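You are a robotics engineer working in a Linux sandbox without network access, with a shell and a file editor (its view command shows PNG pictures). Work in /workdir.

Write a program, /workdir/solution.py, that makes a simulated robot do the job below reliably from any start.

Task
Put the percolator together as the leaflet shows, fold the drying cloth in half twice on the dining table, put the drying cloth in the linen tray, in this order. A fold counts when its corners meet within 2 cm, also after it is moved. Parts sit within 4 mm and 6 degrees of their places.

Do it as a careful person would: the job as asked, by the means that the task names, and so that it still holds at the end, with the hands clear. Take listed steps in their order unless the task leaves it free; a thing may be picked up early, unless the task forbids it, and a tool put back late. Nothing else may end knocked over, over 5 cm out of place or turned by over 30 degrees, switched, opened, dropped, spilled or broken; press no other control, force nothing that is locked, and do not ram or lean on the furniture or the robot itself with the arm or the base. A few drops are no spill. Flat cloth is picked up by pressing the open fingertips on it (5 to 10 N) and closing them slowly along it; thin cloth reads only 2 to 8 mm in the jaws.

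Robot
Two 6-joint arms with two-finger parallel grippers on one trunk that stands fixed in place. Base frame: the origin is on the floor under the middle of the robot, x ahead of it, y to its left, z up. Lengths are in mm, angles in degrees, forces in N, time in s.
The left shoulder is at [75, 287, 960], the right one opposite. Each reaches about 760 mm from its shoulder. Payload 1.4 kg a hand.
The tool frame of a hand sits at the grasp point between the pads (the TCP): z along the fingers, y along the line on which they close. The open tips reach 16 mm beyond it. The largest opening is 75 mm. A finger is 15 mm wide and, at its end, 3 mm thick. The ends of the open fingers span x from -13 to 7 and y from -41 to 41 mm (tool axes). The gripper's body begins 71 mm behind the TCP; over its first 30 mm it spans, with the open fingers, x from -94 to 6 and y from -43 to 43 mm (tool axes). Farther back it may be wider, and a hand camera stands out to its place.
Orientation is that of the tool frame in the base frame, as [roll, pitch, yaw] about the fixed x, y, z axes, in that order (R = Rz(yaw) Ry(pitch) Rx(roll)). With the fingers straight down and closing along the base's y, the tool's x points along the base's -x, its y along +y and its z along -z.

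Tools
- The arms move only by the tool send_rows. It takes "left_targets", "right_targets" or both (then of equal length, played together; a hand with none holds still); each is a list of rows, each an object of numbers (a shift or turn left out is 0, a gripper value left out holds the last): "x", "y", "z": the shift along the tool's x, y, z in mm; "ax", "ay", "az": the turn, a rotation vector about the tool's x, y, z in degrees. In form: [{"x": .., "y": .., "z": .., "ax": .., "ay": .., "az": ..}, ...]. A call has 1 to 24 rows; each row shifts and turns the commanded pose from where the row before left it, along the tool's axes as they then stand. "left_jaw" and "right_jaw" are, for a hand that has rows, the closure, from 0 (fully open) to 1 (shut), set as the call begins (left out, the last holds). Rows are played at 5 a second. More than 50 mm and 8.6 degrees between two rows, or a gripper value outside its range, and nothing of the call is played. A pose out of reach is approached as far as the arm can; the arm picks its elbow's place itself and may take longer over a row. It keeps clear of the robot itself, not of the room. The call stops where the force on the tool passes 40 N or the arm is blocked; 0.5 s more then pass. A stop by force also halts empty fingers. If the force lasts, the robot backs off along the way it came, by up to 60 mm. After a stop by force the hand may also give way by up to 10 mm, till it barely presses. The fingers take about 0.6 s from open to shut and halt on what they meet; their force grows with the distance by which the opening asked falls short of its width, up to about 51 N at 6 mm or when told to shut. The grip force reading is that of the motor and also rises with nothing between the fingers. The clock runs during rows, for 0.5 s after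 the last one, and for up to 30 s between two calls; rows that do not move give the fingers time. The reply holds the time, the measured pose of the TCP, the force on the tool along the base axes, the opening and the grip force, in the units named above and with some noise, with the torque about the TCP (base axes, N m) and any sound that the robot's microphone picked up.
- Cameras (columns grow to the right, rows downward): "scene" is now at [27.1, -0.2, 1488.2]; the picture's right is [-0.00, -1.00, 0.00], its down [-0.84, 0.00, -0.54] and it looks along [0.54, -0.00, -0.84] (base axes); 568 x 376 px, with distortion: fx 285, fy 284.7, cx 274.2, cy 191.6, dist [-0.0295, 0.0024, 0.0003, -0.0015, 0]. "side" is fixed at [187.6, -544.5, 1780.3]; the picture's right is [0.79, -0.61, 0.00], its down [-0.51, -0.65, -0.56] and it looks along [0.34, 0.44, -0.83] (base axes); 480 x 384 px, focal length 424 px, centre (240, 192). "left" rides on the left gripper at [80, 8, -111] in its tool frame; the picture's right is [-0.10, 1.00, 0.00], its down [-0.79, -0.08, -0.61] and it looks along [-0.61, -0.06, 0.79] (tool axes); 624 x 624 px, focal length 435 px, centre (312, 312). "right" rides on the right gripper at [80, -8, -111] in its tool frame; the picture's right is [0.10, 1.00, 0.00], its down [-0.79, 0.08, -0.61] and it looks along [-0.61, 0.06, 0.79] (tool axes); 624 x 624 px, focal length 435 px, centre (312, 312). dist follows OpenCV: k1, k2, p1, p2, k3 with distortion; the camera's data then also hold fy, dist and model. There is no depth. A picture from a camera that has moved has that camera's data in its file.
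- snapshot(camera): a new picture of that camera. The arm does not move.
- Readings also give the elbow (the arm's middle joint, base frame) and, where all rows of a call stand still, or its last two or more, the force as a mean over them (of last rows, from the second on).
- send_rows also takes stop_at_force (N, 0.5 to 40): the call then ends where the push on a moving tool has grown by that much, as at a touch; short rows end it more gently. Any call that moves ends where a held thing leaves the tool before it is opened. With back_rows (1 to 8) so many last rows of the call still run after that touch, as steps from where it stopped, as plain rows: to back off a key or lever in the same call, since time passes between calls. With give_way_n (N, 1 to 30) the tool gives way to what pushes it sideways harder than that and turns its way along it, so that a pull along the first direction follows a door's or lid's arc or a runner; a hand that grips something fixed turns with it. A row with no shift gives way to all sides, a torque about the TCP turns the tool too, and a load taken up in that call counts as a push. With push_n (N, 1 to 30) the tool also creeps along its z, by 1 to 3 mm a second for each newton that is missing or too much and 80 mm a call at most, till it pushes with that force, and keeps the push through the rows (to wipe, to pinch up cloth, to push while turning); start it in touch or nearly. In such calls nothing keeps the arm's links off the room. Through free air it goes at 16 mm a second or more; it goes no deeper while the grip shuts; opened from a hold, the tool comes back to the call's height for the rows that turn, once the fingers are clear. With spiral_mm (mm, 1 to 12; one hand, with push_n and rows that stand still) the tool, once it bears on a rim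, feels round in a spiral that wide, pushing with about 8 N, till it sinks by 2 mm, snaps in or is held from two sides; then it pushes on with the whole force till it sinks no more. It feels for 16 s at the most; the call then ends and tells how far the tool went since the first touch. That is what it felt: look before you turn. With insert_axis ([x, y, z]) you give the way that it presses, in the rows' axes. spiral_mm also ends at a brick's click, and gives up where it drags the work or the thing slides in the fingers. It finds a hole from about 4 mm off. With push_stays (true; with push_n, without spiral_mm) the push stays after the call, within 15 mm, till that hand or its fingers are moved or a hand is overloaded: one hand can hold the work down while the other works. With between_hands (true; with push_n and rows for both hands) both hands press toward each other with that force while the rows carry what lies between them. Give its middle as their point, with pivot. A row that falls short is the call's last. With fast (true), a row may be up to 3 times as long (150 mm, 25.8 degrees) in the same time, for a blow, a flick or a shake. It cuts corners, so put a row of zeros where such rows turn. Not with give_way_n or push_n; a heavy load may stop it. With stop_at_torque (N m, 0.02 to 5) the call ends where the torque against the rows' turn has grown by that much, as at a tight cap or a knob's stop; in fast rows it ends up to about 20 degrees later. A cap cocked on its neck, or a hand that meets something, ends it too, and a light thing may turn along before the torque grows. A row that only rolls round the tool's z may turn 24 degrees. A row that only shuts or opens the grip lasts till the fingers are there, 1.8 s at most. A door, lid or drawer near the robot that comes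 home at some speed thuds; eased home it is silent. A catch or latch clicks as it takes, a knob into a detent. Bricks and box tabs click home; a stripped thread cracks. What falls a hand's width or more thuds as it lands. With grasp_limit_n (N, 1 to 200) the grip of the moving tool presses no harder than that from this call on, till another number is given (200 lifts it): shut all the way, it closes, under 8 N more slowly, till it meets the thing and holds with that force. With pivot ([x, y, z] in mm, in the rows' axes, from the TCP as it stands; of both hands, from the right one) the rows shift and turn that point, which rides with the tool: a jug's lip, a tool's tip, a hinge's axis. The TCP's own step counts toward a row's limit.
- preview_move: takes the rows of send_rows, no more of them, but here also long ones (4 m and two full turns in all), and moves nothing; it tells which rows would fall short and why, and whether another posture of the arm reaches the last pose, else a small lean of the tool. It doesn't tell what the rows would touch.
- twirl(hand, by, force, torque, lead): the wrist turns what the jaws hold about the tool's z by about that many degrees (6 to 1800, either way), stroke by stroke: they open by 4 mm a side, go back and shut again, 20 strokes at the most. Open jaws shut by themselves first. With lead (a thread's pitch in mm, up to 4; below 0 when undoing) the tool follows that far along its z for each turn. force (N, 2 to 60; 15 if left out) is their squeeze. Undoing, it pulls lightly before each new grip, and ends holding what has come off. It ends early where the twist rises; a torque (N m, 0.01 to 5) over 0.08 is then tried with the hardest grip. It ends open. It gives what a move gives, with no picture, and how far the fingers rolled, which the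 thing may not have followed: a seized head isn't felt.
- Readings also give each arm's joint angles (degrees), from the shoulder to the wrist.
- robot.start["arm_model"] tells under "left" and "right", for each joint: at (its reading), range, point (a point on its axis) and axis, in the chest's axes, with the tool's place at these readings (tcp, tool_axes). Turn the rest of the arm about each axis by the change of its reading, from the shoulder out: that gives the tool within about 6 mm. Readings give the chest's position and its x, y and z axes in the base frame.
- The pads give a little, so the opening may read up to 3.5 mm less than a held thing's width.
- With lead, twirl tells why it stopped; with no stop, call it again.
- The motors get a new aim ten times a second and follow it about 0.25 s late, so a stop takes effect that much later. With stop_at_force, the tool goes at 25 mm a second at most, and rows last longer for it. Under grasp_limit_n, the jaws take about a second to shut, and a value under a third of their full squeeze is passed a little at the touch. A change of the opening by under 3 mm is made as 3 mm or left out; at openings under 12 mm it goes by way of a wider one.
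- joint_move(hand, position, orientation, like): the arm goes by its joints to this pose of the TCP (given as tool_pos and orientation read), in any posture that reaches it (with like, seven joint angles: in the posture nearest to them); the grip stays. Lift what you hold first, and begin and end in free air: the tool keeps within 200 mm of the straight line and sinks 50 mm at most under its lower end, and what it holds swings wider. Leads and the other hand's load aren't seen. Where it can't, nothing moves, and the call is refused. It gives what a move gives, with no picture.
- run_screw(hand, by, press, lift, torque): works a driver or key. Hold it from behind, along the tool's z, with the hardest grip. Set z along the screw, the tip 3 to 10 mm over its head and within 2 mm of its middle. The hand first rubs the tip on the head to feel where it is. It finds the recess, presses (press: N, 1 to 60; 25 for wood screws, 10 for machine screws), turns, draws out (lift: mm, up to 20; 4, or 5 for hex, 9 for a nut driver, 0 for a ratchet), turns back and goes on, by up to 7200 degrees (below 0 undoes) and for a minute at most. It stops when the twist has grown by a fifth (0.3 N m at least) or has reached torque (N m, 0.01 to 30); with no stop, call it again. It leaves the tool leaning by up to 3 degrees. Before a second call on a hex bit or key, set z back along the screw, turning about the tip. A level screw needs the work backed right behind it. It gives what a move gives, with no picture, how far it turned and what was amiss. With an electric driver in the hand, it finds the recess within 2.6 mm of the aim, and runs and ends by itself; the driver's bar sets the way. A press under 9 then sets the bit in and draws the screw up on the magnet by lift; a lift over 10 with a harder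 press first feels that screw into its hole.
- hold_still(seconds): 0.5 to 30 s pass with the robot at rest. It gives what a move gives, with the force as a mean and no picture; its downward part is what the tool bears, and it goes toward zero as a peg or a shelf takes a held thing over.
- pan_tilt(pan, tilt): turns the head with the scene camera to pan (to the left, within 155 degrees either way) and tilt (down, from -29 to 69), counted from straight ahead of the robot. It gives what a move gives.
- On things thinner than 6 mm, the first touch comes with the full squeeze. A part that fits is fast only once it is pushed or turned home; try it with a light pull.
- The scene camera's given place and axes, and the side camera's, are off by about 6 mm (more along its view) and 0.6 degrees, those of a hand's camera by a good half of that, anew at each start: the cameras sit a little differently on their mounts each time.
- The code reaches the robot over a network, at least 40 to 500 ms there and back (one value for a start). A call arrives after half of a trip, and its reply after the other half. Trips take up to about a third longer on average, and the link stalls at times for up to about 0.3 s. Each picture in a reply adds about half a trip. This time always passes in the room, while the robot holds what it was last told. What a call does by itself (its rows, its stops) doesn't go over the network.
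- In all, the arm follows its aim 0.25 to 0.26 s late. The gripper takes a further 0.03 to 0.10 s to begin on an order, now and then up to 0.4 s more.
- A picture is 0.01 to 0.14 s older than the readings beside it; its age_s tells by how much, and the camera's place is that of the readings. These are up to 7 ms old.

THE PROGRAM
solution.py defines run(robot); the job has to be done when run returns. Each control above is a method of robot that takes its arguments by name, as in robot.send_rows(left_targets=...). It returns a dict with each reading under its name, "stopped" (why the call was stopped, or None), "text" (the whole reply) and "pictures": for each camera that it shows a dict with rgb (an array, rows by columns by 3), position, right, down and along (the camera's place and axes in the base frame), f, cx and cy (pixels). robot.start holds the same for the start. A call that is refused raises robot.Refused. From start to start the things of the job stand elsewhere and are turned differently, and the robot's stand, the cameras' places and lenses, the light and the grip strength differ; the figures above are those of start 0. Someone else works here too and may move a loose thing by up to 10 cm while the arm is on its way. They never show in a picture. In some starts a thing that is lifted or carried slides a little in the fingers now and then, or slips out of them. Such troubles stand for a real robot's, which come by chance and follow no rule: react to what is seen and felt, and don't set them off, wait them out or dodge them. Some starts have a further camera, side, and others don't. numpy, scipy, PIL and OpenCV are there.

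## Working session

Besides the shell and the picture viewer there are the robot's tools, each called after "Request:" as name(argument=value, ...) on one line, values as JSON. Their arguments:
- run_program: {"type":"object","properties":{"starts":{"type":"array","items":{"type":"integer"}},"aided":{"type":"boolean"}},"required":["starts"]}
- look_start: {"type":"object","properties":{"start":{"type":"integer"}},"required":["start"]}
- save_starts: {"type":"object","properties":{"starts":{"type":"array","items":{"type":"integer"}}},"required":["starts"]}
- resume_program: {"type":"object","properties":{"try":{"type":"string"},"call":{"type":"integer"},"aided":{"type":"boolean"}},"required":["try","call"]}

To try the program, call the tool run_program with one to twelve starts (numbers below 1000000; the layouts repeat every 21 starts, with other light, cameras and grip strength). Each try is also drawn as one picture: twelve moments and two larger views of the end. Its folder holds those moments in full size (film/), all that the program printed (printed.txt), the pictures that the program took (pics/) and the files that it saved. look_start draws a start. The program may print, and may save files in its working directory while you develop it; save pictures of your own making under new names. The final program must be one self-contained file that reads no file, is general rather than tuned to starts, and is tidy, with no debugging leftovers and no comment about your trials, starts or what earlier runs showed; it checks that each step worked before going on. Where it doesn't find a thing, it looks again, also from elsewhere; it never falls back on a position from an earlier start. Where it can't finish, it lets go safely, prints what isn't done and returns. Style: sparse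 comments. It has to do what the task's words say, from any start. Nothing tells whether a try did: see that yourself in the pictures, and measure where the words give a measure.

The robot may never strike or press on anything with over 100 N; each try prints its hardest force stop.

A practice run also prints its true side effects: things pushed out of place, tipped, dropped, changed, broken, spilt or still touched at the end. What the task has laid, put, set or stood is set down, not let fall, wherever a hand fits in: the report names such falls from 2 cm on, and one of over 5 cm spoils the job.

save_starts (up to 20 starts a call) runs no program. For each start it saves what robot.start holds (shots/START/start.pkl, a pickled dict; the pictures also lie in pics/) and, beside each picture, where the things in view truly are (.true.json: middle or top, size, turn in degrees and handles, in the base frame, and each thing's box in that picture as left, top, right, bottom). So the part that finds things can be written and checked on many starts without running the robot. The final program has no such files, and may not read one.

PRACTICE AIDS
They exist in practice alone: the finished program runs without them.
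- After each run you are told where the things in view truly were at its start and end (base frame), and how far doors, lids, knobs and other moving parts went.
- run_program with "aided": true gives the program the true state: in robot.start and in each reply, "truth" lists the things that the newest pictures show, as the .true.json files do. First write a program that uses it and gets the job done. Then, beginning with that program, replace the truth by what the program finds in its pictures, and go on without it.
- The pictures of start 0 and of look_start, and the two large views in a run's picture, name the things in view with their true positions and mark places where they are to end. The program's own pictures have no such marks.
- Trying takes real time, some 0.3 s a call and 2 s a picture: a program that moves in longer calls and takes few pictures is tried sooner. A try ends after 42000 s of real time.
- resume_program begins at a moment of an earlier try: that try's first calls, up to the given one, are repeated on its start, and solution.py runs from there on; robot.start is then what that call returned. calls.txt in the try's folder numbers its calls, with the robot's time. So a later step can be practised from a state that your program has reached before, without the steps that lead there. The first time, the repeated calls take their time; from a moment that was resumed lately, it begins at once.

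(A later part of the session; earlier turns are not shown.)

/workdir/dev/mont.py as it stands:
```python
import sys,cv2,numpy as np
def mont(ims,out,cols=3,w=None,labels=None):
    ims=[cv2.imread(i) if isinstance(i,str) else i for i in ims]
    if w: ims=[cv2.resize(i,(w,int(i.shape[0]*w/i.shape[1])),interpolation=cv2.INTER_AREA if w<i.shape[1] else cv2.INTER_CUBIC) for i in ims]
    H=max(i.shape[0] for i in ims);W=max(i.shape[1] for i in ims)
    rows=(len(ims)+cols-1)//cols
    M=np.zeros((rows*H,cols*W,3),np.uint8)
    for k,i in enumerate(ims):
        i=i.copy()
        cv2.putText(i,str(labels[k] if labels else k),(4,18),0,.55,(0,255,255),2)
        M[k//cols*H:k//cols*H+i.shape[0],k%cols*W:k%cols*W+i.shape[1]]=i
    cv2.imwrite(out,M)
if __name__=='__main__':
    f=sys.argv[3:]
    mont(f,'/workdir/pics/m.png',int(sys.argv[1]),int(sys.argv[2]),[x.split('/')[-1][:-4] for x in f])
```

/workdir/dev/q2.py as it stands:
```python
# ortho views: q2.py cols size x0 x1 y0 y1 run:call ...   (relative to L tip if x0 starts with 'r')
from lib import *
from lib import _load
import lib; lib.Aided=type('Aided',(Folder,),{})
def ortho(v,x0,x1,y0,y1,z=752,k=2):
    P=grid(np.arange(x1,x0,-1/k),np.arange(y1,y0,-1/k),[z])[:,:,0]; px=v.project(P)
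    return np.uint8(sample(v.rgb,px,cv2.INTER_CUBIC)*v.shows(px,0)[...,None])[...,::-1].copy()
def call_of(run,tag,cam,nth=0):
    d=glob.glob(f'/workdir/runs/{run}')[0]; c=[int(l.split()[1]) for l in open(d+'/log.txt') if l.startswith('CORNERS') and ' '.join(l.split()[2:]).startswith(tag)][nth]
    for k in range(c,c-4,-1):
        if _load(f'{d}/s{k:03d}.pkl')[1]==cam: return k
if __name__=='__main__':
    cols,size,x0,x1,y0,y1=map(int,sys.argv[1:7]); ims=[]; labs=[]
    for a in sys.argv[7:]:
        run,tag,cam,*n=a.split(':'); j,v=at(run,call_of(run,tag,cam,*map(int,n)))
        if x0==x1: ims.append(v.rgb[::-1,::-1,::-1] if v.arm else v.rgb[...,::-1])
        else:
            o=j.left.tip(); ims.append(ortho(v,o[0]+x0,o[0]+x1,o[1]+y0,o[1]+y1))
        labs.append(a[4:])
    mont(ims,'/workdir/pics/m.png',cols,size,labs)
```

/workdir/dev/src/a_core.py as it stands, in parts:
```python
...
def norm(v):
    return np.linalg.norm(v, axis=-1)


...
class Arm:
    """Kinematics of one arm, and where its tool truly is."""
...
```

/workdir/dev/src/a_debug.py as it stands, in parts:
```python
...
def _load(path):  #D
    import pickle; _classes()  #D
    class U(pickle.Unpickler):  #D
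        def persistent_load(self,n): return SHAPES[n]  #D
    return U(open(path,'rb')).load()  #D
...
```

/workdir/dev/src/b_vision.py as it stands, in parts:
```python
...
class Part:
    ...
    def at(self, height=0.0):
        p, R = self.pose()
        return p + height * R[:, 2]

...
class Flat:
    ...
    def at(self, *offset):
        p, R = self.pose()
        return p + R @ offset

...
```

Request:
run_program(starts=[90,118,120,100,101,102,103,114], aided=true)

```text
start 90: the program ran to its end; ended at 302 s after 212 calls; force stops 0; side effects: none; picture: runs/103_start90/film.png
truly, at the start (base frame, mm): coffee pot middle [487.0, -236.0, 807.0], turned 3.0 degrees; pump stem middle [512.0, -406.0, 815.0], turned 93.0 degrees; copper spring middle [496.0, -329.0, 760.0], turned 169.0 degrees; coffee filter cup middle [375.0, -390.0, 770.0], turned 106.0 degrees; spreader plate middle [342.0, -212.0, 757.0], turned 168.0 degrees; coffee pot lid middle [645.0, -381.0, 773.0], turned 155.0 degrees; amber knob middle [322.0, -305.0, 765.0], turned 36.0 degrees; drying cloth middle [475.0, 41.0, 751.0], its own corners [[326.0, -164.0, 751.0], [608.0, -166.0, 751.0], [617.0, 237.0, 751.0], [335.0, 239.0, 751.0]], 100% lying open; dining table top [571.0, 30.0, 750.0], turned -90.0 degrees; linen tray top [556.0, 380.0, 757.0], turned -96.0 degrees
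truly, at the end (base frame, mm): coffee pot middle [488.0, -235.0, 807.0], turned 4.0 degrees; pump stem middle [490.0, -235.0, 819.0], turned 115.0 degrees; copper spring middle [489.0, -235.0, 815.0], turned 173.0 degrees; coffee filter cup middle [490.0, -235.0, 845.0], turned 130.0 degrees; spreader plate middle [490.0, -235.0, 872.0], turned 129.0 degrees; coffee pot lid middle [645.0, -381.0, 773.0], turned 155.0 degrees; amber knob middle [322.0, -305.0, 765.0], turned 36.0 degrees; drying cloth middle [475.0, 41.0, 751.0], its own corners [[326.0, -164.0, 751.0], [608.0, -166.0, 751.0], [617.0, 237.0, 751.0], [335.0, 239.0, 751.0]], 100% lying open; dining table top [571.0, 30.0, 750.0], turned -90.0 degrees; linen tray top [556.0, 380.0, 757.0], turned -96.0 degrees
Stopped: the lid is not in its place. Not done: put the percolator together; fold the cloth twice; put the cloth in the tray.

start 118: the program ran to its end; ended at 454 s after 321 calls; force stops 0; side effects: none; picture: runs/103_start118/film.png
truly, at the start (base frame, mm): coffee pot middle [439.0, -365.0, 807.0], turned 0.0 degrees; pump stem middle [422.0, -497.0, 815.0], turned -149.0 degrees; copper spring middle [591.0, -331.0, 760.0], turned -139.0 degrees; coffee filter cup middle [297.0, -524.0, 770.0], turned -81.0 degrees; spreader plate middle [298.0, -348.0, 757.0], turned -81.0 degrees; coffee pot lid middle [688.0, -450.0, 773.0], turned 131.0 degrees; amber knob middle [305.0, -447.0, 765.0], turned 81.0 degrees; drying cloth middle [438.0, -80.0, 751.0], its own corners [[284.0, -280.0, 751.0], [564.0, -290.0, 751.0], [586.0, 112.0, 751.0], [304.0, 122.0, 751.0]], 100% lying open; dining table top [521.0, -70.0, 750.0], turned -90.0 degrees; linen tray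 top [467.0, 276.0, 757.0], turned -96.0 degrees; linen tray middle [467.0, 276.0, 765.0], turned -96.0 degrees
truly, at the end (base frame, mm): coffee pot middle [439.0, -365.0, 807.0], turned 0.0 degrees; pump stem middle [443.0, -366.0, 819.0], turned -131.0 degrees; copper spring middle [442.0, -366.0, 815.0], turned -120.0 degrees; coffee filter cup middle [443.0, -366.0, 845.0], turned -47.0 degrees; spreader plate middle [443.0, -366.0, 872.0], turned -34.0 degrees; coffee pot lid middle [441.0, -366.0, 881.0], turned 134.0 degrees; amber knob middle [441.0, -366.0, 910.0], turned 101.0 degrees; drying cloth middle [467.0, 283.0, 761.0], its own corners [[572.0, 336.0, 758.0], [566.0, 331.0, 760.0], [576.0, 321.0, 761.0], [572.0, 327.0, 762.0]], 27% lying open; dining table top [521.0, -70.0, 750.0], turned -90.0 degrees; linen tray top [467.0, 276.0, 757.0], turned -96.0 degrees
Done.

start 120: the program ran to its end; ended at 509 s after 367 calls; force stops 0; side effects: none; picture: runs/103_start120/film.png
truly, at the start (base frame, mm): coffee pot middle [435.0, -353.0, 807.0], turned 12.0 degrees; pump stem middle [692.0, -374.0, 815.0], turned 28.0 degrees; copper spring middle [301.0, -282.0, 760.0], turned 6.0 degrees; coffee filter cup middle [345.0, -510.0, 770.0], turned -155.0 degrees; spreader plate middle [282.0, -351.0, 757.0], turned 24.0 degrees; coffee pot lid middle [573.0, -501.0, 773.0], turned 179.0 degrees; amber knob middle [295.0, -421.0, 765.0], turned -81.0 degrees; drying cloth middle [457.0, -56.0, 751.0], its own corners [[312.0, -263.0, 751.0], [593.0, -261.0, 751.0], [596.0, 142.0, 751.0], [314.0, 140.0, 751.0]], 100% lying open; dining table top [521.0, -70.0, 750.0], turned -90.0 degrees; linen tray top [491.0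, 305.0, 757.0], turned -108.0 degrees; linen tray middle [491.0, 305.0, 765.0], turned -108.0 degrees
truly, at the end (base frame, mm): coffee pot middle [435.0, -353.0, 807.0], turned 12.0 degrees; pump stem middle [438.0, -353.0, 819.0], turned 27.0 degrees; copper spring middle [438.0, -354.0, 815.0], turned -29.0 degrees; coffee filter cup middle [438.0, -353.0, 845.0], turned -127.0 degrees; spreader plate middle [438.0, -354.0, 872.0], turned 90.0 degrees; coffee pot lid middle [436.0, -353.0, 881.0], turned -169.0 degrees; amber knob middle [436.0, -353.0, 910.0], turned -52.0 degrees; drying cloth middle [490.0, 321.0, 762.0], its own corners [[602.0, 340.0, 758.0], [596.0, 346.0, 759.0], [600.0, 355.0, 761.0], [600.0, 358.0, 762.0]], 27% lying open; dining table top [521.0, -70.0, 750.0], turned -90.0 degrees; linen tray top [491.0, 305.0, 757.0], turned -108.0 degrees; linen tray middle [491.0, 305.0, 765.0], turned -108.0 degrees
Done.

start 100: the program ran to its end; ended at 575 s after 355 calls; force stops 0; side effects: none; picture: runs/103_start100/film.png
truly, at the start (base frame, mm): coffee pot middle [496.0, -295.0, 807.0], turned 9.0 degrees; pump stem middle [468.0, -444.0, 815.0], turned -78.0 degrees; copper spring middle [665.0, -277.0, 760.0], turned 85.0 degrees; coffee filter cup middle [365.0, -463.0, 770.0], turned -82.0 degrees; spreader plate middle [346.0, -265.0, 757.0], turned -80.0 degrees; coffee pot lid middle [767.0, -355.0, 773.0], turned -67.0 degrees; amber knob middle [342.0, -349.0, 765.0], turned 96.0 degrees; drying cloth middle [505.0, -23.0, 751.0], its own corners [[378.0, -241.0, 751.0], [657.0, -215.0, 751.0], [626.0, 186.0, 751.0], [346.0, 160.0, 751.0]], 100% lying open; dining table top [571.0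, -20.0, 750.0], turned -90.0 degrees; linen tray top [510.0, 322.0, 757.0], turned -92.0 degrees
truly, at the end (base frame, mm): coffee pot middle [496.0, -295.0, 807.0], turned 9.0 degrees; pump stem middle [498.0, -296.0, 819.0], turned -58.0 degrees; copper spring middle [499.0, -295.0, 815.0], turned 130.0 degrees; coffee filter cup middle [498.0, -296.0, 845.0], turned -54.0 degrees; spreader plate middle [498.0, -296.0, 872.0], turned -110.0 degrees; coffee pot lid middle [498.0, -295.0, 881.0], turned -66.0 degrees; amber knob middle [498.0, -295.0, 910.0], turned 135.0 degrees; drying cloth middle [505.0, 330.0, 762.0], its own corners [[602.0, 393.0, 758.0], [593.0, 395.0, 760.0], [598.0, 392.0, 760.0], [596.0, 399.0, 762.0]], 27% lying open; dining table top [571.0, -20.0, 750.0], turned -90.0 degrees; linen tray top [510.0, 322.0, 757.0], turned -92.0 degrees
Done.

start 101: the program ran to its end; ended at 451 s after 336 calls; force stops 0; side effects: none; picture: runs/103_start101/film.png
truly, at the start (base frame, mm): coffee pot middle [499.0, -245.0, 807.0], turned 0.0 degrees; pump stem middle [492.0, -393.0, 815.0], turned -61.0 degrees; copper spring middle [652.0, -221.0, 760.0], turned 150.0 degrees; coffee filter cup middle [367.0, -369.0, 770.0], turned -5.0 degrees; spreader plate middle [362.0, -236.0, 757.0], turned -90.0 degrees; coffee pot lid middle [634.0, -376.0, 773.0], turned 157.0 degrees; amber knob middle [335.0, -303.0, 765.0], turned -93.0 degrees; drying cloth middle [488.0, 49.0, 751.0], its own corners [[350.0, -162.0, 751.0], [631.0, -151.0, 751.0], [620.0, 252.0, 751.0], [339.0, 240.0, 751.0]], 100% lying open; dining table top [571.0, 30.0, 750.0], turned -90.0 degrees; linen tray top [508.0, 390.0, 757.0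], turned -96.0 degrees
truly, at the end (base frame, mm): coffee pot middle [499.0, -245.0, 807.0], turned 0.0 degrees; pump stem middle [502.0, -245.0, 819.0], turned -42.0 degrees; copper spring middle [503.0, -244.0, 815.0], turned 67.0 degrees; coffee filter cup middle [502.0, -244.0, 845.0], turned 16.0 degrees; spreader plate middle [502.0, -244.0, 872.0], turned -85.0 degrees; coffee pot lid middle [500.0, -245.0, 881.0], turned 172.0 degrees; amber knob middle [500.0, -245.0, 910.0], turned -73.0 degrees; drying cloth middle [511.0, 403.0, 762.0], its own corners [[613.0, 457.0, 758.0], [605.0, 462.0, 760.0], [610.0, 456.0, 761.0], [611.0, 460.0, 763.0]], 27% lying open; dining table top [571.0, 30.0, 750.0], turned -90.0 degrees; linen tray top [508.0, 390.0, 757.0], turned -96.0 degrees; linen tray middle [508.0, 390.0, 765.0], turned -96.0 degrees
Done.

start 102: the program ran to its end; ended at 401 s after 290 calls; force stops 0; side effects: none; picture: runs/103_start102/film.png
truly, at the start (base frame, mm): coffee pot middle [437.0, -325.0, 807.0], turned 0.0 degrees; pump stem middle [499.0, -453.0, 815.0], turned -41.0 degrees; copper spring middle [386.0, -228.0, 760.0], turned 151.0 degrees; coffee filter cup middle [295.0, -472.0, 770.0], turned 66.0 degrees; spreader plate middle [260.0, -292.0, 757.0], turned 141.0 degrees; coffee pot lid middle [645.0, -385.0, 773.0], turned 121.0 degrees; amber knob middle [284.0, -394.0, 765.0], turned 105.0 degrees; drying cloth middle [454.0, -6.0, 751.0], its own corners [[299.0, -206.0, 751.0], [580.0, -217.0, 751.0], [602.0, 185.0, 751.0], [320.0, 196.0, 751.0]], 100% lying open; dining table top [521.0, -20.0, 750.0], turned -90.0 degrees; linen tray top [509.0, 374.0, 757.0], turned -81.0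 degrees
truly, at the end (base frame, mm): coffee pot middle [437.0, -325.0, 807.0], turned 0.0 degrees; coffee pot lid middle [438.0, -325.0, 881.0], turned 115.0 degrees; amber knob middle [438.0, -325.0, 910.0], turned 143.0 degrees; drying cloth middle [449.0, -11.0, 752.0], its own corners [[317.0, -210.0, 751.0], [547.0, -223.0, 751.0], [588.0, 176.0, 751.0], [321.0, 180.0, 751.0]], 92% lying open; dining table top [521.0, -20.0, 750.0], turned -90.0 degrees; linen tray top [509.0, 374.0, 757.0], turned -81.0 degrees; linen tray middle [509.0, 374.0, 765.0], turned -81.0 degrees
Stopped: the cloth was not found lying flat. Not done: fold the cloth twice; put the cloth in the tray.

start 103: the program ran to its end; ended at 738 s after 457 calls; force stops 0; side effects: none; picture: runs/103_start103/film.png
truly, at the start (base frame, mm): coffee pot middle [526.0, -344.0, 807.0], turned 17.0 degrees; pump stem middle [431.0, -492.0, 815.0], turned 76.0 degrees; copper spring middle [631.0, -187.0, 760.0], turned 167.0 degrees; coffee filter cup middle [322.0, -528.0, 770.0], turned -69.0 degrees; spreader plate middle [339.0, -305.0, 757.0], turned -98.0 degrees; coffee pot lid middle [626.0, -494.0, 773.0], turned -91.0 degrees; amber knob middle [329.0, -422.0, 765.0], turned -71.0 degrees; drying cloth middle [458.0, -64.0, 751.0], its own corners [[320.0, -275.0, 751.0], [601.0, -264.0, 751.0], [590.0, 139.0, 751.0], [309.0, 127.0, 751.0]], 100% lying open; dining table top [571.0, -70.0, 750.0], turned -90.0 degrees; linen tray top [527.0, 277.0, 757.0], turned -95.0 degrees; linen tray middle [527.0, 277.0, 765.0], turned -95.0 degrees
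truly, at the end (base frame, mm): coffee pot middle [526.0, -344.0, 807.0], turned 17.0 degrees; pump stem middle [529.0, -344.0, 819.0], turned 99.0 degrees; copper spring middle [528.0, -344.0, 815.0], turned 151.0 degrees; coffee filter cup middle [529.0, -343.0, 845.0], turned -33.0 degrees; spreader plate middle [529.0, -344.0, 872.0], turned -102.0 degrees; coffee pot lid middle [528.0, -343.0, 881.0], turned -79.0 degrees; amber knob middle [528.0, -343.0, 910.0], turned -51.0 degrees; drying cloth middle [442.0, -65.0, 752.0], its own corners [[312.0, -275.0, 751.0], [583.0, -258.0, 751.0], [551.0, 142.0, 751.0], [299.0, 114.0, 751.0]], 96% lying open; dining table top [571.0, -70.0, 750.0], turned -90.0 degrees; linen tray top [527.0, 277.0, 757.0], turned -95.0 degrees
Stopped: the cloth is not where it was. Not done: fold the cloth twice; put the cloth in the tray.

start 114: the program ran to its end; ended at 369 s after 250 calls; force stops 0; side effects: none; picture: runs/103_start114/film.png
truly, at the start (base frame, mm): coffee pot middle [454.0, -232.0, 807.0], turned 1.0 degrees; pump stem middle [410.0, -376.0, 815.0], turned -79.0 degrees; copper spring middle [705.0, -376.0, 760.0], turned 97.0 degrees; coffee filter cup middle [659.0, -264.0, 770.0], turned -146.0 degrees; spreader plate middle [306.0, -292.0, 757.0], turned -115.0 degrees; coffee pot lid middle [537.0, -380.0, 773.0], turned -87.0 degrees; amber knob middle [322.0, -377.0, 765.0], turned -147.0 degrees; drying cloth middle [451.0, 44.0, 751.0], its own corners [[290.0, -150.0, 751.0], [570.0, -171.0, 751.0], [605.0, 230.0, 751.0], [325.0, 251.0, 751.0]], 100% lying open; dining table top [521.0, 30.0, 750.0], turned -90.0 degrees; linen tray top [528.0, 390.0, 757.0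], turned -79.0 degrees
truly, at the end (base frame, mm): coffee pot middle [454.0, -232.0, 807.0], turned 1.0 degrees; pump stem middle [458.0, -232.0, 819.0], turned -56.0 degrees; copper spring middle [458.0, -232.0, 815.0], turned 94.0 degrees; coffee filter cup middle [458.0, -232.0, 845.0], turned 179.0 degrees; spreader plate middle [458.0, -232.0, 872.0], turned -99.0 degrees; coffee pot lid middle [537.0, -380.0, 773.0], turned -87.0 degrees; amber knob middle [322.0, -377.0, 765.0], turned -147.0 degrees; drying cloth middle [451.0, 44.0, 751.0], its own corners [[290.0, -150.0, 751.0], [570.0, -171.0, 751.0], [605.0, 230.0, 751.0], [325.0, 251.0, 751.0]], 100% lying open; dining table top [521.0, 30.0, 750.0], turned -90.0 degrees; linen tray top [528.0, 390.0, 757.0], turned -79.0 degrees; linen tray middle [528.0, 390.0, 765.0], turned -79.0 degrees
Stopped: the lid is not in its place. Not done: put the percolator together; fold the cloth twice; put the cloth in the tray.
```

```bash
cd /workdir; for d in 103_start90 103_start114; do echo == $d; sed -n '/SEATED plate/,$p' runs/$d/log.txt | grep -v "^   t" | cut -c1-150 | head -24; done; for d in 103_start102 103_start103; do echo == $d; sed -n '/KEEP assembled/,$p' runs/$d/log.txt | grep -E "^cloth|^  cloth|^pinch|^pressed|^ridge|TROUBLE|GAVE|STOP" | cut -c1-170 | head -40; done
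```

```text
== 103_start90
SEATED plate [  0.41   0.28 115.07] [2.0, 0.0, 115.0] tilt 0
KEEP lid call 164
plan 30.0 0.0 5.0
route 0 1 0.3 [20. 20.]
DOUBT lid 0.22
    candidate lid [ 670. -376.] 0.75 0.24
  v167 right lid:0.22
TROUBLE the lid is not where it was
SHORT right hand out of reach, approached as far as the arm can: row 3 (row 3: the arm can't take that pose from this posture; short by 15.0 mm and 0.
KEEP lid call 169
route 0 0 41.8 [20. 20.]
    candidate lid [ 662. -388.] 0.81 0.95
found lid right [ 665.69 -383.3   750.03]
  v171 right lid:1.00
plan 30.0 0.0 5.0
route 0 0 12.2 [20. 20.]
DOUBT lid 0.31
    candidate lid [ 666. -380.] 0.78 0.29
  v174 right lid:0.31
TROUBLE the lid is not where it was
SHORT right hand out of reach, approached as far as the arm can: row 3 (row 3: the arm can't take that pose from this posture; short by 7.0 mm and 0.0
KEEP lid call 176
route 0 0 44.6 [20. 20.]
    candidate lid [ 662. -388.] 0.82 0.92
== 103_start114
SEATED plate [  2.69  -0.53 115.12] [4.0, 0.0, 115.0] tilt 0
KEEP lid call 184
plan 10.0 0.0 0.0
route 1 0 0.9 [20. 20.]
  v187 right lid:0.73
  v189 right lid:0.53
DOUBT lid 0.38
    candidate lid [ 530. -376.] 0.77 0.38
  v191 right lid:0.38
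TROUBLE the lid is not where it was
KEEP lid call 193
route 0 0 77.6 [20. 20.]
    candidate lid [ 522. -380.] 0.81 0.82
found lid right [ 528.37 -374.74  750.01]
  v195 right pot:0.85 lid:1.00
plan 10.0 0.0 0.0
route 0 0 13.8 [20. 20.]
  v198 right lid:0.72
  v200 right lid:0.50
DOUBT lid 0.35
    candidate lid [ 522. -372.] 0.78 0.35
  v202 right lid:0.35
TROUBLE the lid is not where it was
KEEP lid call 204
== 103_start102
cloth 3305 464.61993408203125 -8.563446044921875 398.6658935546875 255.0944061279297 0.72 [451.47 -13.13  -0.05]
  cloth left 0.99 0.0 [451.38 -13.97] -2.96
pinch left 156.0 0.0 0.0 44.61 0.0
  cloth left 0.94 0.0 [449.82 -14.46] -2.71
pinch right 156.0 0.0 0.0 14.14 0.0
  cloth right 0.97 0.0 [450.17 -13.55] -2.71
  cloth left 0.95 0.0 [448.57 -13.06] -2.6
  cloth right 0.99 0.0 [448.68 -12.64] -2.56
pressed [-5.24  3.94 -3.98] [0.  0.9 7.7] tilt 1.2 [-0.97 -0.08 -0.41] [-0.4  1.1 11.5] tilt 0.4
STOP stopped in row 2 (right hand): the held thing left the tool; the commanded pose is now the measured one
pinched [ 0.54  0.07 -1.99] 2.0 [-0.61 -2.03  2.63] 2.0
ridge 209.54 -0.07
TROUBLE the cloth has risen in two ridges
cloth 2848 465.14581298828125 -10.865570068359375 397.95166015625 242.2500457763672 0.13 [465.15 -10.87  -0.04]
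  cloth left 0.97 0.0 [445.03 -11.51] -4.15
pinch left 156.0 0.0 0.0 44.72 0.0
  cloth left 0.54 0.0 [446.07 -12.58] -4.43
pinch right 156.0 0.0 0.0 15.51 0.0
  cloth right 0.53 0.0 [445.69 -12.09] -4.61
  cloth left 0.51 0.0 [445.52 -12.13] -4.61
  cloth right 0.57 0.0 [445.49 -11.64] -4.62
pressed [-1.25  2.28 -3.6 ] [-1.2  0.  11.1] tilt 0.6 [ 0.57  1.2  -0.23] [ 0.4 -0.4 12.3] tilt 0.4
pinched [ 1.64  0.55 -3.89] 2.0 [ 0.7  -0.15 -0.48] 3.1
ridge 205.28 -0.43
TROUBLE the cloth has risen in two ridges
cloth 2766 457.44287109375 -14.195098876953125 399.51959228515625 232.95875549316406 0.28 [457.44 -14.2   -0.04]
cloth 2553 461.13372802734375 -17.357376098632812 391.5768127441406 227.74179077148438 0.37 [461.13 -17.36  -0.05]
cloth 3158 458.638427734375 -16.027679443359375 399.2297058105469 233.26333618164062 0.34 [458.64 -16.03  -0.05]
cloth 2999 454.23712158203125 -13.488876342773438 400.5162353515625 231.8708953857422 0.3 [454.24 -13.49  -0.04]
cloth 2746 457.2335510253906 -14.382171630859375 398.3438415527344 233.4370880126953 0.34 [457.23 -14.38  -0.04]
GAVE UP the cloth was not found lying flat
== 103_start103
cloth 2871 463.97052001953125 -74.32174682617188 256.2330627441406 402.1352844238281 0.61 [450.91 -81.27   0.01]
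  cloth left 1.0 0.0 [450.88 -80.95] 0.88
pinch left 156.0 0.0 -10.0 23.46 5.0
  cloth left 1.0 0.0 [451.09 -81.13] 0.92
pinch right 156.0 0.0 0.0 13.43 0.0
  cloth right 0.96 0.0 [451.59 -80.2 ] 0.95
  cloth left 1.0 0.0 [451.81 -80.02] 0.93
  cloth right 0.99 0.0 [451.9  -79.55] 0.96
pressed [-0.34  1.92 -1.86] [ 0.3  0.7 11.7] tilt 0.2 [-0.9   1.06 -1.07] [ 1.7 -0.1 11.8] tilt 0.1
STOP stopped in row 1 (right hand): the held thing left the tool; the commanded pose is now the measured one
pinched [ 1.1  -1.72  0.16] 2.0 [-2.97  0.01  2.05] 2.0
ridge 209.07 -10.13
TROUBLE the cloth has risen in two ridges
cloth 2605 458.91046142578125 -74.84051513671875 249.8275909423828 395.5384826660156 0.32 [458.91 -74.84   0.04]
  cloth left 1.0 0.0 [444.63 -79.59] 3.01
pinch left 156.0 0.0 -15.0 14.64 7.5
  cloth left 0.48 0.0 [444.63 -79.59] 3.01
pinch right 156.0 0.0 0.0 12.75 0.0
  cloth right 0.56 0.0 [445.81 -78.77] 3.02
  cloth left 0.51 0.0 [446.34 -79.27] 2.86
  cloth right 0.75 0.0 [446.46 -78.97] 2.89
pressed [-1.42  3.02 -0.12] [-1.1  1.5 12.6] tilt 0.2 [-0.39  2.21 -0.93] [-1.5 -0.3 11.2] tilt 0.5
STOP stopped in row 2 (right hand): the held thing left the tool; the commanded pose is now the measured one
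pinched [0.84 0.84 2.07] 2.0 [1.12 1.18 1.64] 2.0
ridge 211.16 -14.86
TROUBLE the cloth has risen in two ridges
cloth 2536 457.9229431152344 -75.295654296875 246.4973602294922 396.7518615722656 0.31 [457.92 -75.3    0.04]
  cloth left 1.0 0.0 [442.83 -79.68] 4.23
pinch left 156.0 -5.0 -5.0 32.89 18.5
  cloth left 0.48 0.0 [442.83 -79.68] 4.23
pinch right 148.0 0.0 0.0 14.4 2.4
  cloth right 0.54 0.0 [443.71 -79.08] 4.15
  cloth left 0.46 0.0 [443.71 -79.08] 4.15
  cloth right 0.76 0.0 [443.82 -78.98] 4.14
pressed [-2.11  3.68 -2.12] [-1.5 -0.2 12. ] tilt 0.5 [-0.89  1.28 -0.98] [ 0.9  0.  10.6] tilt 0.2
pinched [-0.28  2.05 -1.98] 2.3 [-1.5   1.44 -0.78] 2.0
ridge 193.48 -4.71
TROUBLE the cloth has risen in two ridges
cloth 2448 449.4987487792969 -75.97865295410156 240.6199493408203 396.0447082519531 0.1 [449.5  -75.98   0.02]
  cloth left 1.0 0.0 [431.39 -77.15] 2.49
```

```bash
cd /workdir/dev && cat > q12.py <<'EOF'
from q2 import *
ims=[cv2.imread(f'/workdir/runs/{r}/v{c}.jpg')[::-1,::-1] for r,c in(('103_start90',167),('103_start90',171),('103_start114',187),('103_start114',191))]; labs=['90 167','90 171','114 187','114 191']
for r,cam in(('103_start102','left'),('103_start102','right'),('103_start103','left'),('103_start101','left')):
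    j,v=at(r,call_of(r,'pinched',cam)); ims.append(v.rgb[::-1,::-1,::-1]); labs.append(r[4:]+cam)
mont(ims,'/workdir/pics/m.png',4,420,labs)
EOF
python3 q12.py; cd ..; grep -h "^ridge" runs/103_*/log.txt | tr '\n' ';'; grep -B1 -A8 "^pressed" runs/103_start102/log.txt | head -14 | cut -c1-200;  grep -B1 -A8 "^pressed" runs/103_start101/log.txt | grep -E "pressed|closing" | cut -c1-200
```

```text
ridge 231.25 -0.68;ridge 227.19 -0.06;ridge 209.54 -0.07;ridge 205.28 -0.43;ridge 209.07 -10.13;ridge 211.16 -14.86;ridge 193.48 -4.71;ridge 224.82 -10.35;ridge 232.51 -0.35;   t 305.5 l [450.7 146.9 762. ] [20.2 -8.7 24. ] [0.  0.9 7.7] 62.1 r [ 443.8 -168.7  765.6] [15.7  4.3 28.4] [-0.4  1.1 11.5] 61.9
pressed [-5.24  3.94 -3.98] [0.  0.9 7.7] tilt 1.2 [-0.97 -0.08 -0.41] [-0.4  1.1 11.5] tilt 0.4
   t 307.4 l [452.  146.8 761.8] [21.5 -8.8 23.9] [0.1 0.3 7.4] 55.1 r [ 443.6 -169.8  765.7] [15.4  3.1 28.5] [-0.3  1.2 12.2] 39.8
 closing [-3.91  3.85 -4.16] [0.1 0.3 7.4] tilt 1.0 [-1.27 -1.33 -0.3 ] [-0.3  1.2 12.2] tilt 0.4
   t 309.2 l [454.4 146.  761.8] [23.9 -9.6 24. ] [1.1 0.  7.6] 41.1 r [ 443.2 -170.   765.7] [15.   2.9 28.5] [-0.5  0.5 12.3] 21.1
 closing [-1.35  3.03 -4.24] [1.1 0.  7.6] tilt 0.3 [-1.66 -1.57 -0.32] [-0.5  0.5 12.3] tilt 0.4
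STOP stopped in row 2 (right hand): the held thing left the tool; the commanded pose is now the measured one
   t 310.7 l [458.1 142.6 764.8] [0. 0. 0.] [-0.1  0.7 -0.3] 21.9 r [ 443.7 -170.2  769.3] [0. 0. 0.] [ 1.3  0.4 -0.5] 12.8
 closing [ 2.52 -0.67 -1.17] [-0.1  0.7 -0.3] tilt -0.4 [-1.03 -1.88  3.32] [ 1.3  0.4 -0.5] tilt 0.2
   t 313.1 l [456.2 143.3 764. ] [-1.9  0.7 -0.9] [ 0.2 -0.1 -0.5] 2.0 r [ 444.1 -170.4  768.6] [ 0.4 -0.2 -0.7] [-0.4  0.   1.6] 2.0
--
   t 364.8 l [457.  146.1 762.4] [ 26.6 -12.   32.1] [-1.2  0.  11.1] 61.5 r [ 436.6 -166.1  765.8] [18.1  1.1 28.7] [ 0.4 -0.4 12.3] 62.1
pressed [-1.25  2.28 -3.6 ] [-1.2  0.  11.1] tilt 0.6 [ 0.57  1.2  -0.23] [ 0.4 -0.4 12.3] tilt 0.4
   t 366.9 l [457.7 145.6 762. ] [ 27.3 -12.5  31.8] [0.5 1.1 8.6] 54.6 r [ 436.6 -166.7  765.7] [18.1  0.5 28.6] [-0.2  1.1 12.2] 39.4
pressed [-1.56  2.02 -3.27] [-0.9  0.2  9.2] tilt 0.6 [-0.69  3.02 -1.88] [-0.6 -0.1  9.9] tilt 0.3
 closing [-0.71  1.63 -3.22] [0.6 0.1 8.6] tilt 0.3 [-0.71  2.55 -1.93] [-0.5 -0.7  9.9] tilt 0.3
 closing [ 1.15  1.37 -3.33] [ 0.7 -0.5  9.5] tilt -0.0 [-0.61  2.67 -1.84] [ 0.2  0.7 10.5] tilt 0.1
 closing [ 1.2   1.15 -3.34] [1.5 0.1 9.4] tilt -0.2 [-0.85  2.65 -1.79] [ 0.8  0.9 10.9] tilt 0.3
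```

View /workdir/pics/m.png

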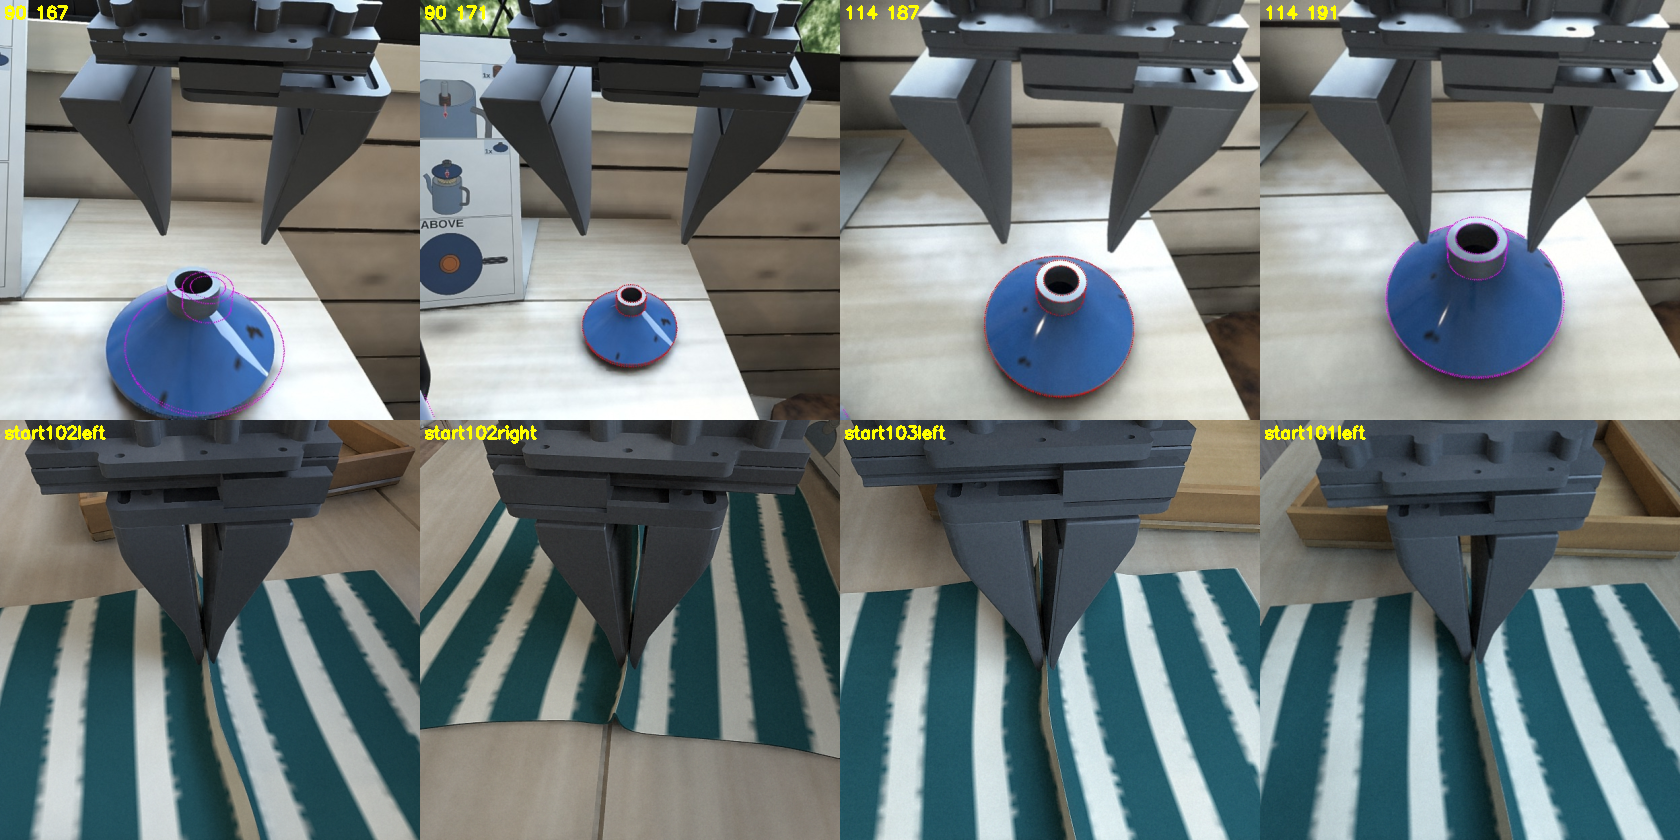

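```bash
cd /workdir/dev && cat > q13.py <<'EOF'
from lib import *
from lib import _load
np.set_printoptions(precision=1,linewidth=220)
step=int(sys.argv[1])
for run in sys.argv[2:]:
    S=sorted(glob.glob(f'/workdir/runs/{run}/s[0-9]*.pkl')); print(run); last=None
    for f in S:
        d,cam,pic,T=_load(f)
        if cam!='right' or int(f[-7:-4])>260: continue
        b=d['belief']; z=b['right']/Arm.ERRORS; m=b['right mount']
        if last is None or norm(z-last)>step/10 or f==S[-1]: print(f[-7:-4],'|z|=%.1f'%norm(z),z,m[:3]); last=z
EOF
python3 q13.py 15 103_start90 103_start114 103_start101 | sed 's/  */ /g' | cut -c1-200
```

```text
103_start90
010 |z|=0.0 [0. 0. 0. 0. 0. 0. 0. 0. 0. 0. 0. 0. 0. 0. 0. 0. 0. 0. 0. 0. 0. 0. 0. 0.] [0. 0. 0.]
019 |z|=4.0 [-1.3 -0.1 -0.8 -2.6 -0.8 0.8 -0.3 -0.4 -0.2 -0. -0. -0.1 -0.3 -0.4 -0. -0. 1.2 -1.6 -0.2 1.2 -0.1 0.1 0.1 0.1] [ 4.3 1.2 -4. ]
022 |z|=4.2 [-1.9 -0.4 -0.5 -2.9 -1.7 -0.2 0.7 -0.2 -0.2 -0. -0. -0.5 -0.2 -0.4 -0.2 -0. 0.1 -0.5 0.3 -0.2 -0.7 0.4 -0.2 -0.1] [ 4.4 1.2 -4. ]
024 |z|=4.4 [-1.7 -0.5 -0.6 -2.9 -1.2 -0.1 1.6 -0.3 -0.8 -0. -0. -0.6 -0.2 -0.4 -0.1 -0. -0. -0.3 0.4 0.8 -1. 0.6 -0.1 -0.2] [ 4.4 1.2 -4. ]
052 |z|=4.4 [-1.6 -0.3 -0.2 -3.2 -1.4 0. 1.2 0.4 -0.3 0.1 0. -0.4 -0.1 -0.5 0.4 0. -0.1 -0.5 0.7 0.2 -0.8 0.9 0.2 -0.5] [ 4.6 1.2 -4.1]
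066 |z|=4.8 [-1.6 0. -0. -3.5 -1.5 0. 0.8 1.4 -0.2 0.2 0. 0. -0. -0.5 0.7 0.2 -0.1 -0.5 1.1 0.1 -0.7 0.2 0.4 -0.8] [ 4.7 1.2 -4.1]
086 |z|=5.2 [-1.6 0.4 0.5 -3.8 -1.5 0.1 0.6 1.4 0.3 -0.1 0. 0.6 0.2 -0.5 0.1 0.2 -0.1 -0.6 1.5 0.1 -0.7 0.4 -0.2 -0.6] [ 4.6 1.2 -4.2]
143 |z|=5.6 [-1.7 0.1 1.7 -4. -1.5 0.1 0.6 0.3 0.7 -0.2 -0. 0.1 0.7 -0.6 0.2 -0. -0. -0.5 1.6 0. -0.8 0.9 0.3 -0.4] [ 4.7 1.2 -4.2]
209 |z|=5.7 [-1.7 -0.2 1.9 -4.1 -1.5 0.1 0.7 0.1 0.9 -0.2 0. -0.2 0.8 -0.6 0.2 0. -0.1 -0.6 1.6 0.1 -0.7 1. 0.3 -0.6] [ 4.7 1.2 -4.2]
103_start114
010 |z|=0.0 [0. 0. 0. 0. 0. 0. 0. 0. 0. 0. 0. 0. 0. 0. 0. 0. 0. 0. 0. 0. 0. 0. 0. 0.] [0. 0. 0.]
019 |z|=2.4 [ 0.3 0. 0.2 1. -1.6 -1.1 0. 0.1 0.1 -0. 0. 0. 0.1 0.1 -0. 0. -0.3 -0.2 0.2 0.8 0.1 0. -0.1 -0.1] [-2.1 3.9 2.3]
026 |z|=3.2 [ 0.2 0.4 0.4 1.1 -2. -1.7 0.2 0.2 0.1 0.1 -0. 0.5 0.2 0.2 0.6 -0. -0.3 0.1 0.1 -0.3 -0.6 -0.1 -0.4 -0.2] [-2.1 3.9 2.3]
049 |z|=3.6 [ 0. 0.7 0.8 1. -2. -1.8 0.5 0.5 0.1 0. -0. 1. 0.3 0.1 0. -0. -0.2 0.2 0.2 -0.2 -1.2 -0. 0.5 -0.2] [-2. 4. 2.3]
074 |z|=4.1 [ 0. 0.7 0.5 1. -2. -1.8 1. 0.9 -0.1 0. 0. 0.9 0.2 0.1 0. 0.1 -0.2 0.2 -0.1 -0.2 -1.3 1.5 0.8 -0.7] [-2. 4. 2.2]
095 |z|=4.5 [-0.1 0.6 0.4 1. -2.2 -1.8 0.9 1.5 0.1 -0.4 -0. 0.8 0.2 0.1 -0.6 -0.3 -0.1 0.2 -0.2 -0.4 -1.4 0.8 0.8 -1.6] [-2. 4. 2.2]
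135 |z|=4.5 [ 0.1 0.6 0.3 1.1 -2.2 -1.7 1. 1. -0. 0.8 -0. 0.7 0.1 0.2 -0.5 -0.5 -0.3 0.1 -0.4 -0.5 -1.3 1.6 0.7 -1.6] [-2. 3.9 2.1]
167 |z|=4.8 [ 0. 0.5 0.9 1. -2.1 -1.7 1. -0.3 0.3 0.6 -0.1 0.6 0.4 0.1 -0.3 -0.7 -0.2 0.1 -0.5 -0.5 -1.2 1.5 0.9 -2.3] [-1.9 3.9 2.1]
177 |z|=5.1 [-0.2 0.8 0.9 0.9 -2.1 -1.7 0.8 -0.8 1.3 0.4 -0.1 1.1 0.4 0.1 -0.1 -0.8 -0.3 0.1 -0.5 -0.4 -1.1 2. 0.4 -2.2] [-1.9 3.8 2.2]
247 |z|=5.5 [-0.5 1.5 1. 0.9 -2. -1.8 0.8 -1. 1.5 0.2 -0.1 2.1 0.4 0.1 0.2 -0.8 -0.3 0.2 -0.5 -0.3 -1.6 1.8 -0.1 -1.8] [-2. 3.8 2.4]
103_start101
010 |z|=0.0 [0. 0. 0. 0. 0. 0. 0. 0. 0. 0. 0. 0. 0. 0. 0. 0. 0. 0. 0. 0. 0. 0. 0. 0.] [0. 0. 0.]
019 |z|=3.7 [-0.8 0.1 0.2 1.9 2.1 -0.3 0.5 0.1 0.2 0. 0. 0.2 0.1 0.3 0. 0. 1.4 -1. 0.9 -0.6 0.7 0.2 0.2 0. ] [-2.5 -2.1 -3.6]
021 |z|=4.1 [-0.8 0.5 0.6 2. 2.3 -0.5 0.2 0.3 0.5 -0.2 0. 0.6 0.2 0.3 -1.1 0. 1.5 -0.9 0.4 0.1 0.2 0.3 0.1 0. ] [-2.5 -2.1 -3.6]
036 |z|=4.4 [-0.7 0.2 -0.3 2.6 2.6 -0.5 0.6 -0.2 0.1 -0.1 0. 0.3 -0.1 0.4 -0.3 0. 1.5 -1.1 -0.7 0.5 -0.2 0.2 -0.4 -0.5] [-2.4 -2.1 -3.6]
125 |z|=4.7 [-0.9 0.3 0. 2.6 2.5 -0.5 0.6 -0.1 1. 0. 0. 0.5 0. 0.4 0.2 0. 1.7 -1. -1. 0.4 -0.7 0.8 -0.2 -0.6] [-2.3 -2.1 -3.7]
169 |z|=5.3 [-0.9 0.2 0.5 2.5 2.6 -0.6 0.7 -1. 1.7 -0. 0. 0.3 0.2 0.4 -0.4 0. 1.8 -0.9 -1. 0.4 -0.7 1.2 -0.2 -1.1] [-2.1 -2. -3.8]
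```

```bash
cd /workdir && sed -n '87,137p;467,560p' dev/src/b_vision.py
```

```text
class Part:
    """One part of the percolator: standing on the table, riding in a hand or seated on another part."""

    def __init__(self, name, belief):
        self.name, self.belief, self.shape = name, belief, SHAPES[name]
        self.carrier, self.hold, self.frame, self.pivot = None, None, EYE, 0.0
        self.known = self.sure = False
        belief.reset(name, 0, np.ones(5))

    @property
    def seated(self):
        return isinstance(self.carrier, Part)

    def put(self, place, spread, carrier=None):
        """Its place counts in the room, or from the foot of the part that carries it."""
        self.carrier, self.frame, self.pivot, self.known = carrier, EYE, 0.0, True
        self.belief.reset(self.name, np.r_[place, 0, 0], [spread, spread, 0.1] + [(0.25 if carrier else 0.03) * DEG] * 2)

    def attach(self, arm):
        """From here on its place counts from the TCP, in upright axes with y along the jaws' travel."""
        (p, R), (tool_p, tool_R) = self.pose(), arm.pose()
        ahead = unit(np.cross(tool_R[:, 1], R[:, 2]))
        axis = R[:, 2] if self.name == "knob" else np.cross(ahead, tool_R[:, 1])
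        self.carrier, self.frame = arm, tool_R.T @ np.c_[ahead, np.cross(axis, ahead), axis]
        self.pivot, self.hold = (tool_p - p) @ axis, np.r_[(p - tool_p) @ ahead, 0, 0, 0, 0]
        self.belief.reset(self.name, self.hold, np.zeros(5))

    def anchor(self):
        p, R = self.carrier.pose() if self.carrier else (np.zeros(3), EYE)
        return p + R @ self.frame @ self.belief[self.name][:3], R @ self.frame

    def pose(self):
        p, R = self.anchor()
        R = R @ rot(np.r_[self.belief[self.name][3:], 0])
        return p - self.pivot * R[:, 2], R

    def at(self, height=0.0):
        p, R = self.pose()
        return p + height * R[:, 2]

    def twist(self):
        own = self.belief.place(self.name, twists(*self.anchor())[:, :5])
        return own + self.carrier.twist() if self.carrier else own

    def edges(self, eye, step):
        return self.shape.edges(eye, step)

    def hides(self, points, eye):
        p, R = self.pose()
        return self.shape.hides((points - p) @ R, (eye - p) @ R)

class Outline:
    """The edges of one body that a view should show."""

    def __init__(self, view, body, covers):
        self.view, self.body = view, body
        (p, R), eye = body.pose(), view.pose()[0]
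        points, tangents = body.edges((eye - p) @ R, max(norm(eye - p) - 40, 60) * 3.2 / view.f)
        world = points @ R.T + p
        seen = view.shows(view.project(world)) & ((world - eye) @ view.pose()[1][:, 2] > 25)
        for cover in covers:
            seen[seen] = ~cover.hides(world[seen], eye)
        self.points, self.tangents = points[seen], tangents[seen]

    def projected(self):
        p, R = self.body.pose()
        world = self.points @ R.T + p
        pixels = self.view.project(world)
        along = unit(self.view.project(world + 0.1 * self.tangents @ R.T) - pixels)
        return pixels, along[:, ::-1] * [-1, 1], self.view.motion(world), self.body.twist() - self.view.twist()

    def lock(self, belief):
        """Search all poses that the belief allows, from coarse to fine, and move its mean to the best."""
        pixels, normals, motion, twist = self.projected()
        pick = slice(None, None, 1 + len(pixels) // 130)
        pixels, normals, motion = pixels[pick], normals[pick], motion[pick].reshape(-1, 6)
        values, vectors = np.linalg.eigh(belief.cov)
        root = vectors * np.sqrt(np.maximum(values, 0))
        u, s, vt = np.linalg.svd(motion @ twist @ root, full_matrices=False)
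        modes, spread = (u * s)[:, :6].T.reshape(6, -1, 2), s[:6] / np.sqrt(len(pixels))
        doubled = np.c_[normals[:, 0] ** 2 - normals[:, 1] ** 2, 2 * normals.prod(1)]
        blurs = [b for b in (24, 12, 6, 3, 1.5) if np.prod(1 + 2 * np.floor(3.5 * spread / b + 0.3)) < 15000] or [24]
        best, spans = np.zeros((1, 6)), np.floor(3.5 * spread / blurs[-1] + 0.3)
        for blur in [b for b in (24, 12, 6, 3, 1.5) if b <= blurs[-1]]:
            grid = itertools.product(*(np.arange(-n, n + 1) * blur / (s + 1e-9) for n, s in zip(spans, spread)))
            tries = (best[:, None] + np.array(list(grid))).reshape(-1, 6)[:32000]
            field = sample(self.view.directions(blur), pixels + np.tensordot(tries, modes, 1))
            merit = np.einsum("tnk,nk->t", field, doubled) / len(pixels) * np.exp(-0.015 * np.square(tries).sum(1))
            best, spans = tries[np.argsort(-merit)[:20]], 1.0 * (spread > blur / 6)
        belief.mean = belief.mean + root @ vt[:6].T @ best[0]

    def measure(self, reach):
        """Rows and misses for the filter, and the share of the edges that lie where they should."""
        pixels, normals, motion, twist = self.projected()
        offsets, strength = self.view.nearest_edges(pixels, normals, reach)
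        weights = strength / np.sqrt(1 + (offsets / (0.25 * reach)) ** 2)
        weights *= np.sqrt(min(1, 30 / (np.square(weights).sum() + 1e-9))) / 0.35
        moves = np.einsum("nk,nkt->nt", normals, motion) * weights[:, None]
        table = np.c_[moves @ twist, offsets * weights]
        # A body may look a little thicker or thinner than it is, which must not be taken for depth.
        swell = 0.2 * (moves[:, :3] * (unit(self.points * [1, 1, 0]) @ self.body.pose()[1].T)).sum(1)
        table -= (1 - 1 / np.sqrt(1 + swell @ swell)) * np.outer(unit(swell), unit(swell) @ table)
        return table[:, :-1], table[:, -1], np.mean(np.minimum(1, 3 * strength) * (np.abs(offsets) < 0.9))


def refine(belief, prior, outlines, reaches):
    for reach in reaches:
        rows, misses, shares = zip(*(outline.measure(reach) for outline in outlines))
        belief.update(prior, np.vstack(rows), np.hstack(misses))
    return shares


def track(view, bodies, covers, lock=True):
    """Fit these bodies to the picture and learn from it. Gives each body's match: None where it is out of sight."""
    belief, matches, found = view.belief, {}, []
    first = belief.save()
    for body in bodies:
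        prior, outline = belief.save(), Outline(view, body, covers)
        matches[body.name] = None
        if len(outline.points) >= 16 and lock:
            outline.lock(belief)
            outline = Outline(view, body, covers)
        if len(outline.points) >= 16:
            matches[body.name] = refine(belief, prior, [outline], (4, 3, 2, 2))[0]
        if (matches[body.name] or 0) > MATCH:
            found.append(outline)
        else:
            belief.restore(prior)
    if len(found) > 1:
        refine(belief, first, found, (2, 2))
    return matches
```

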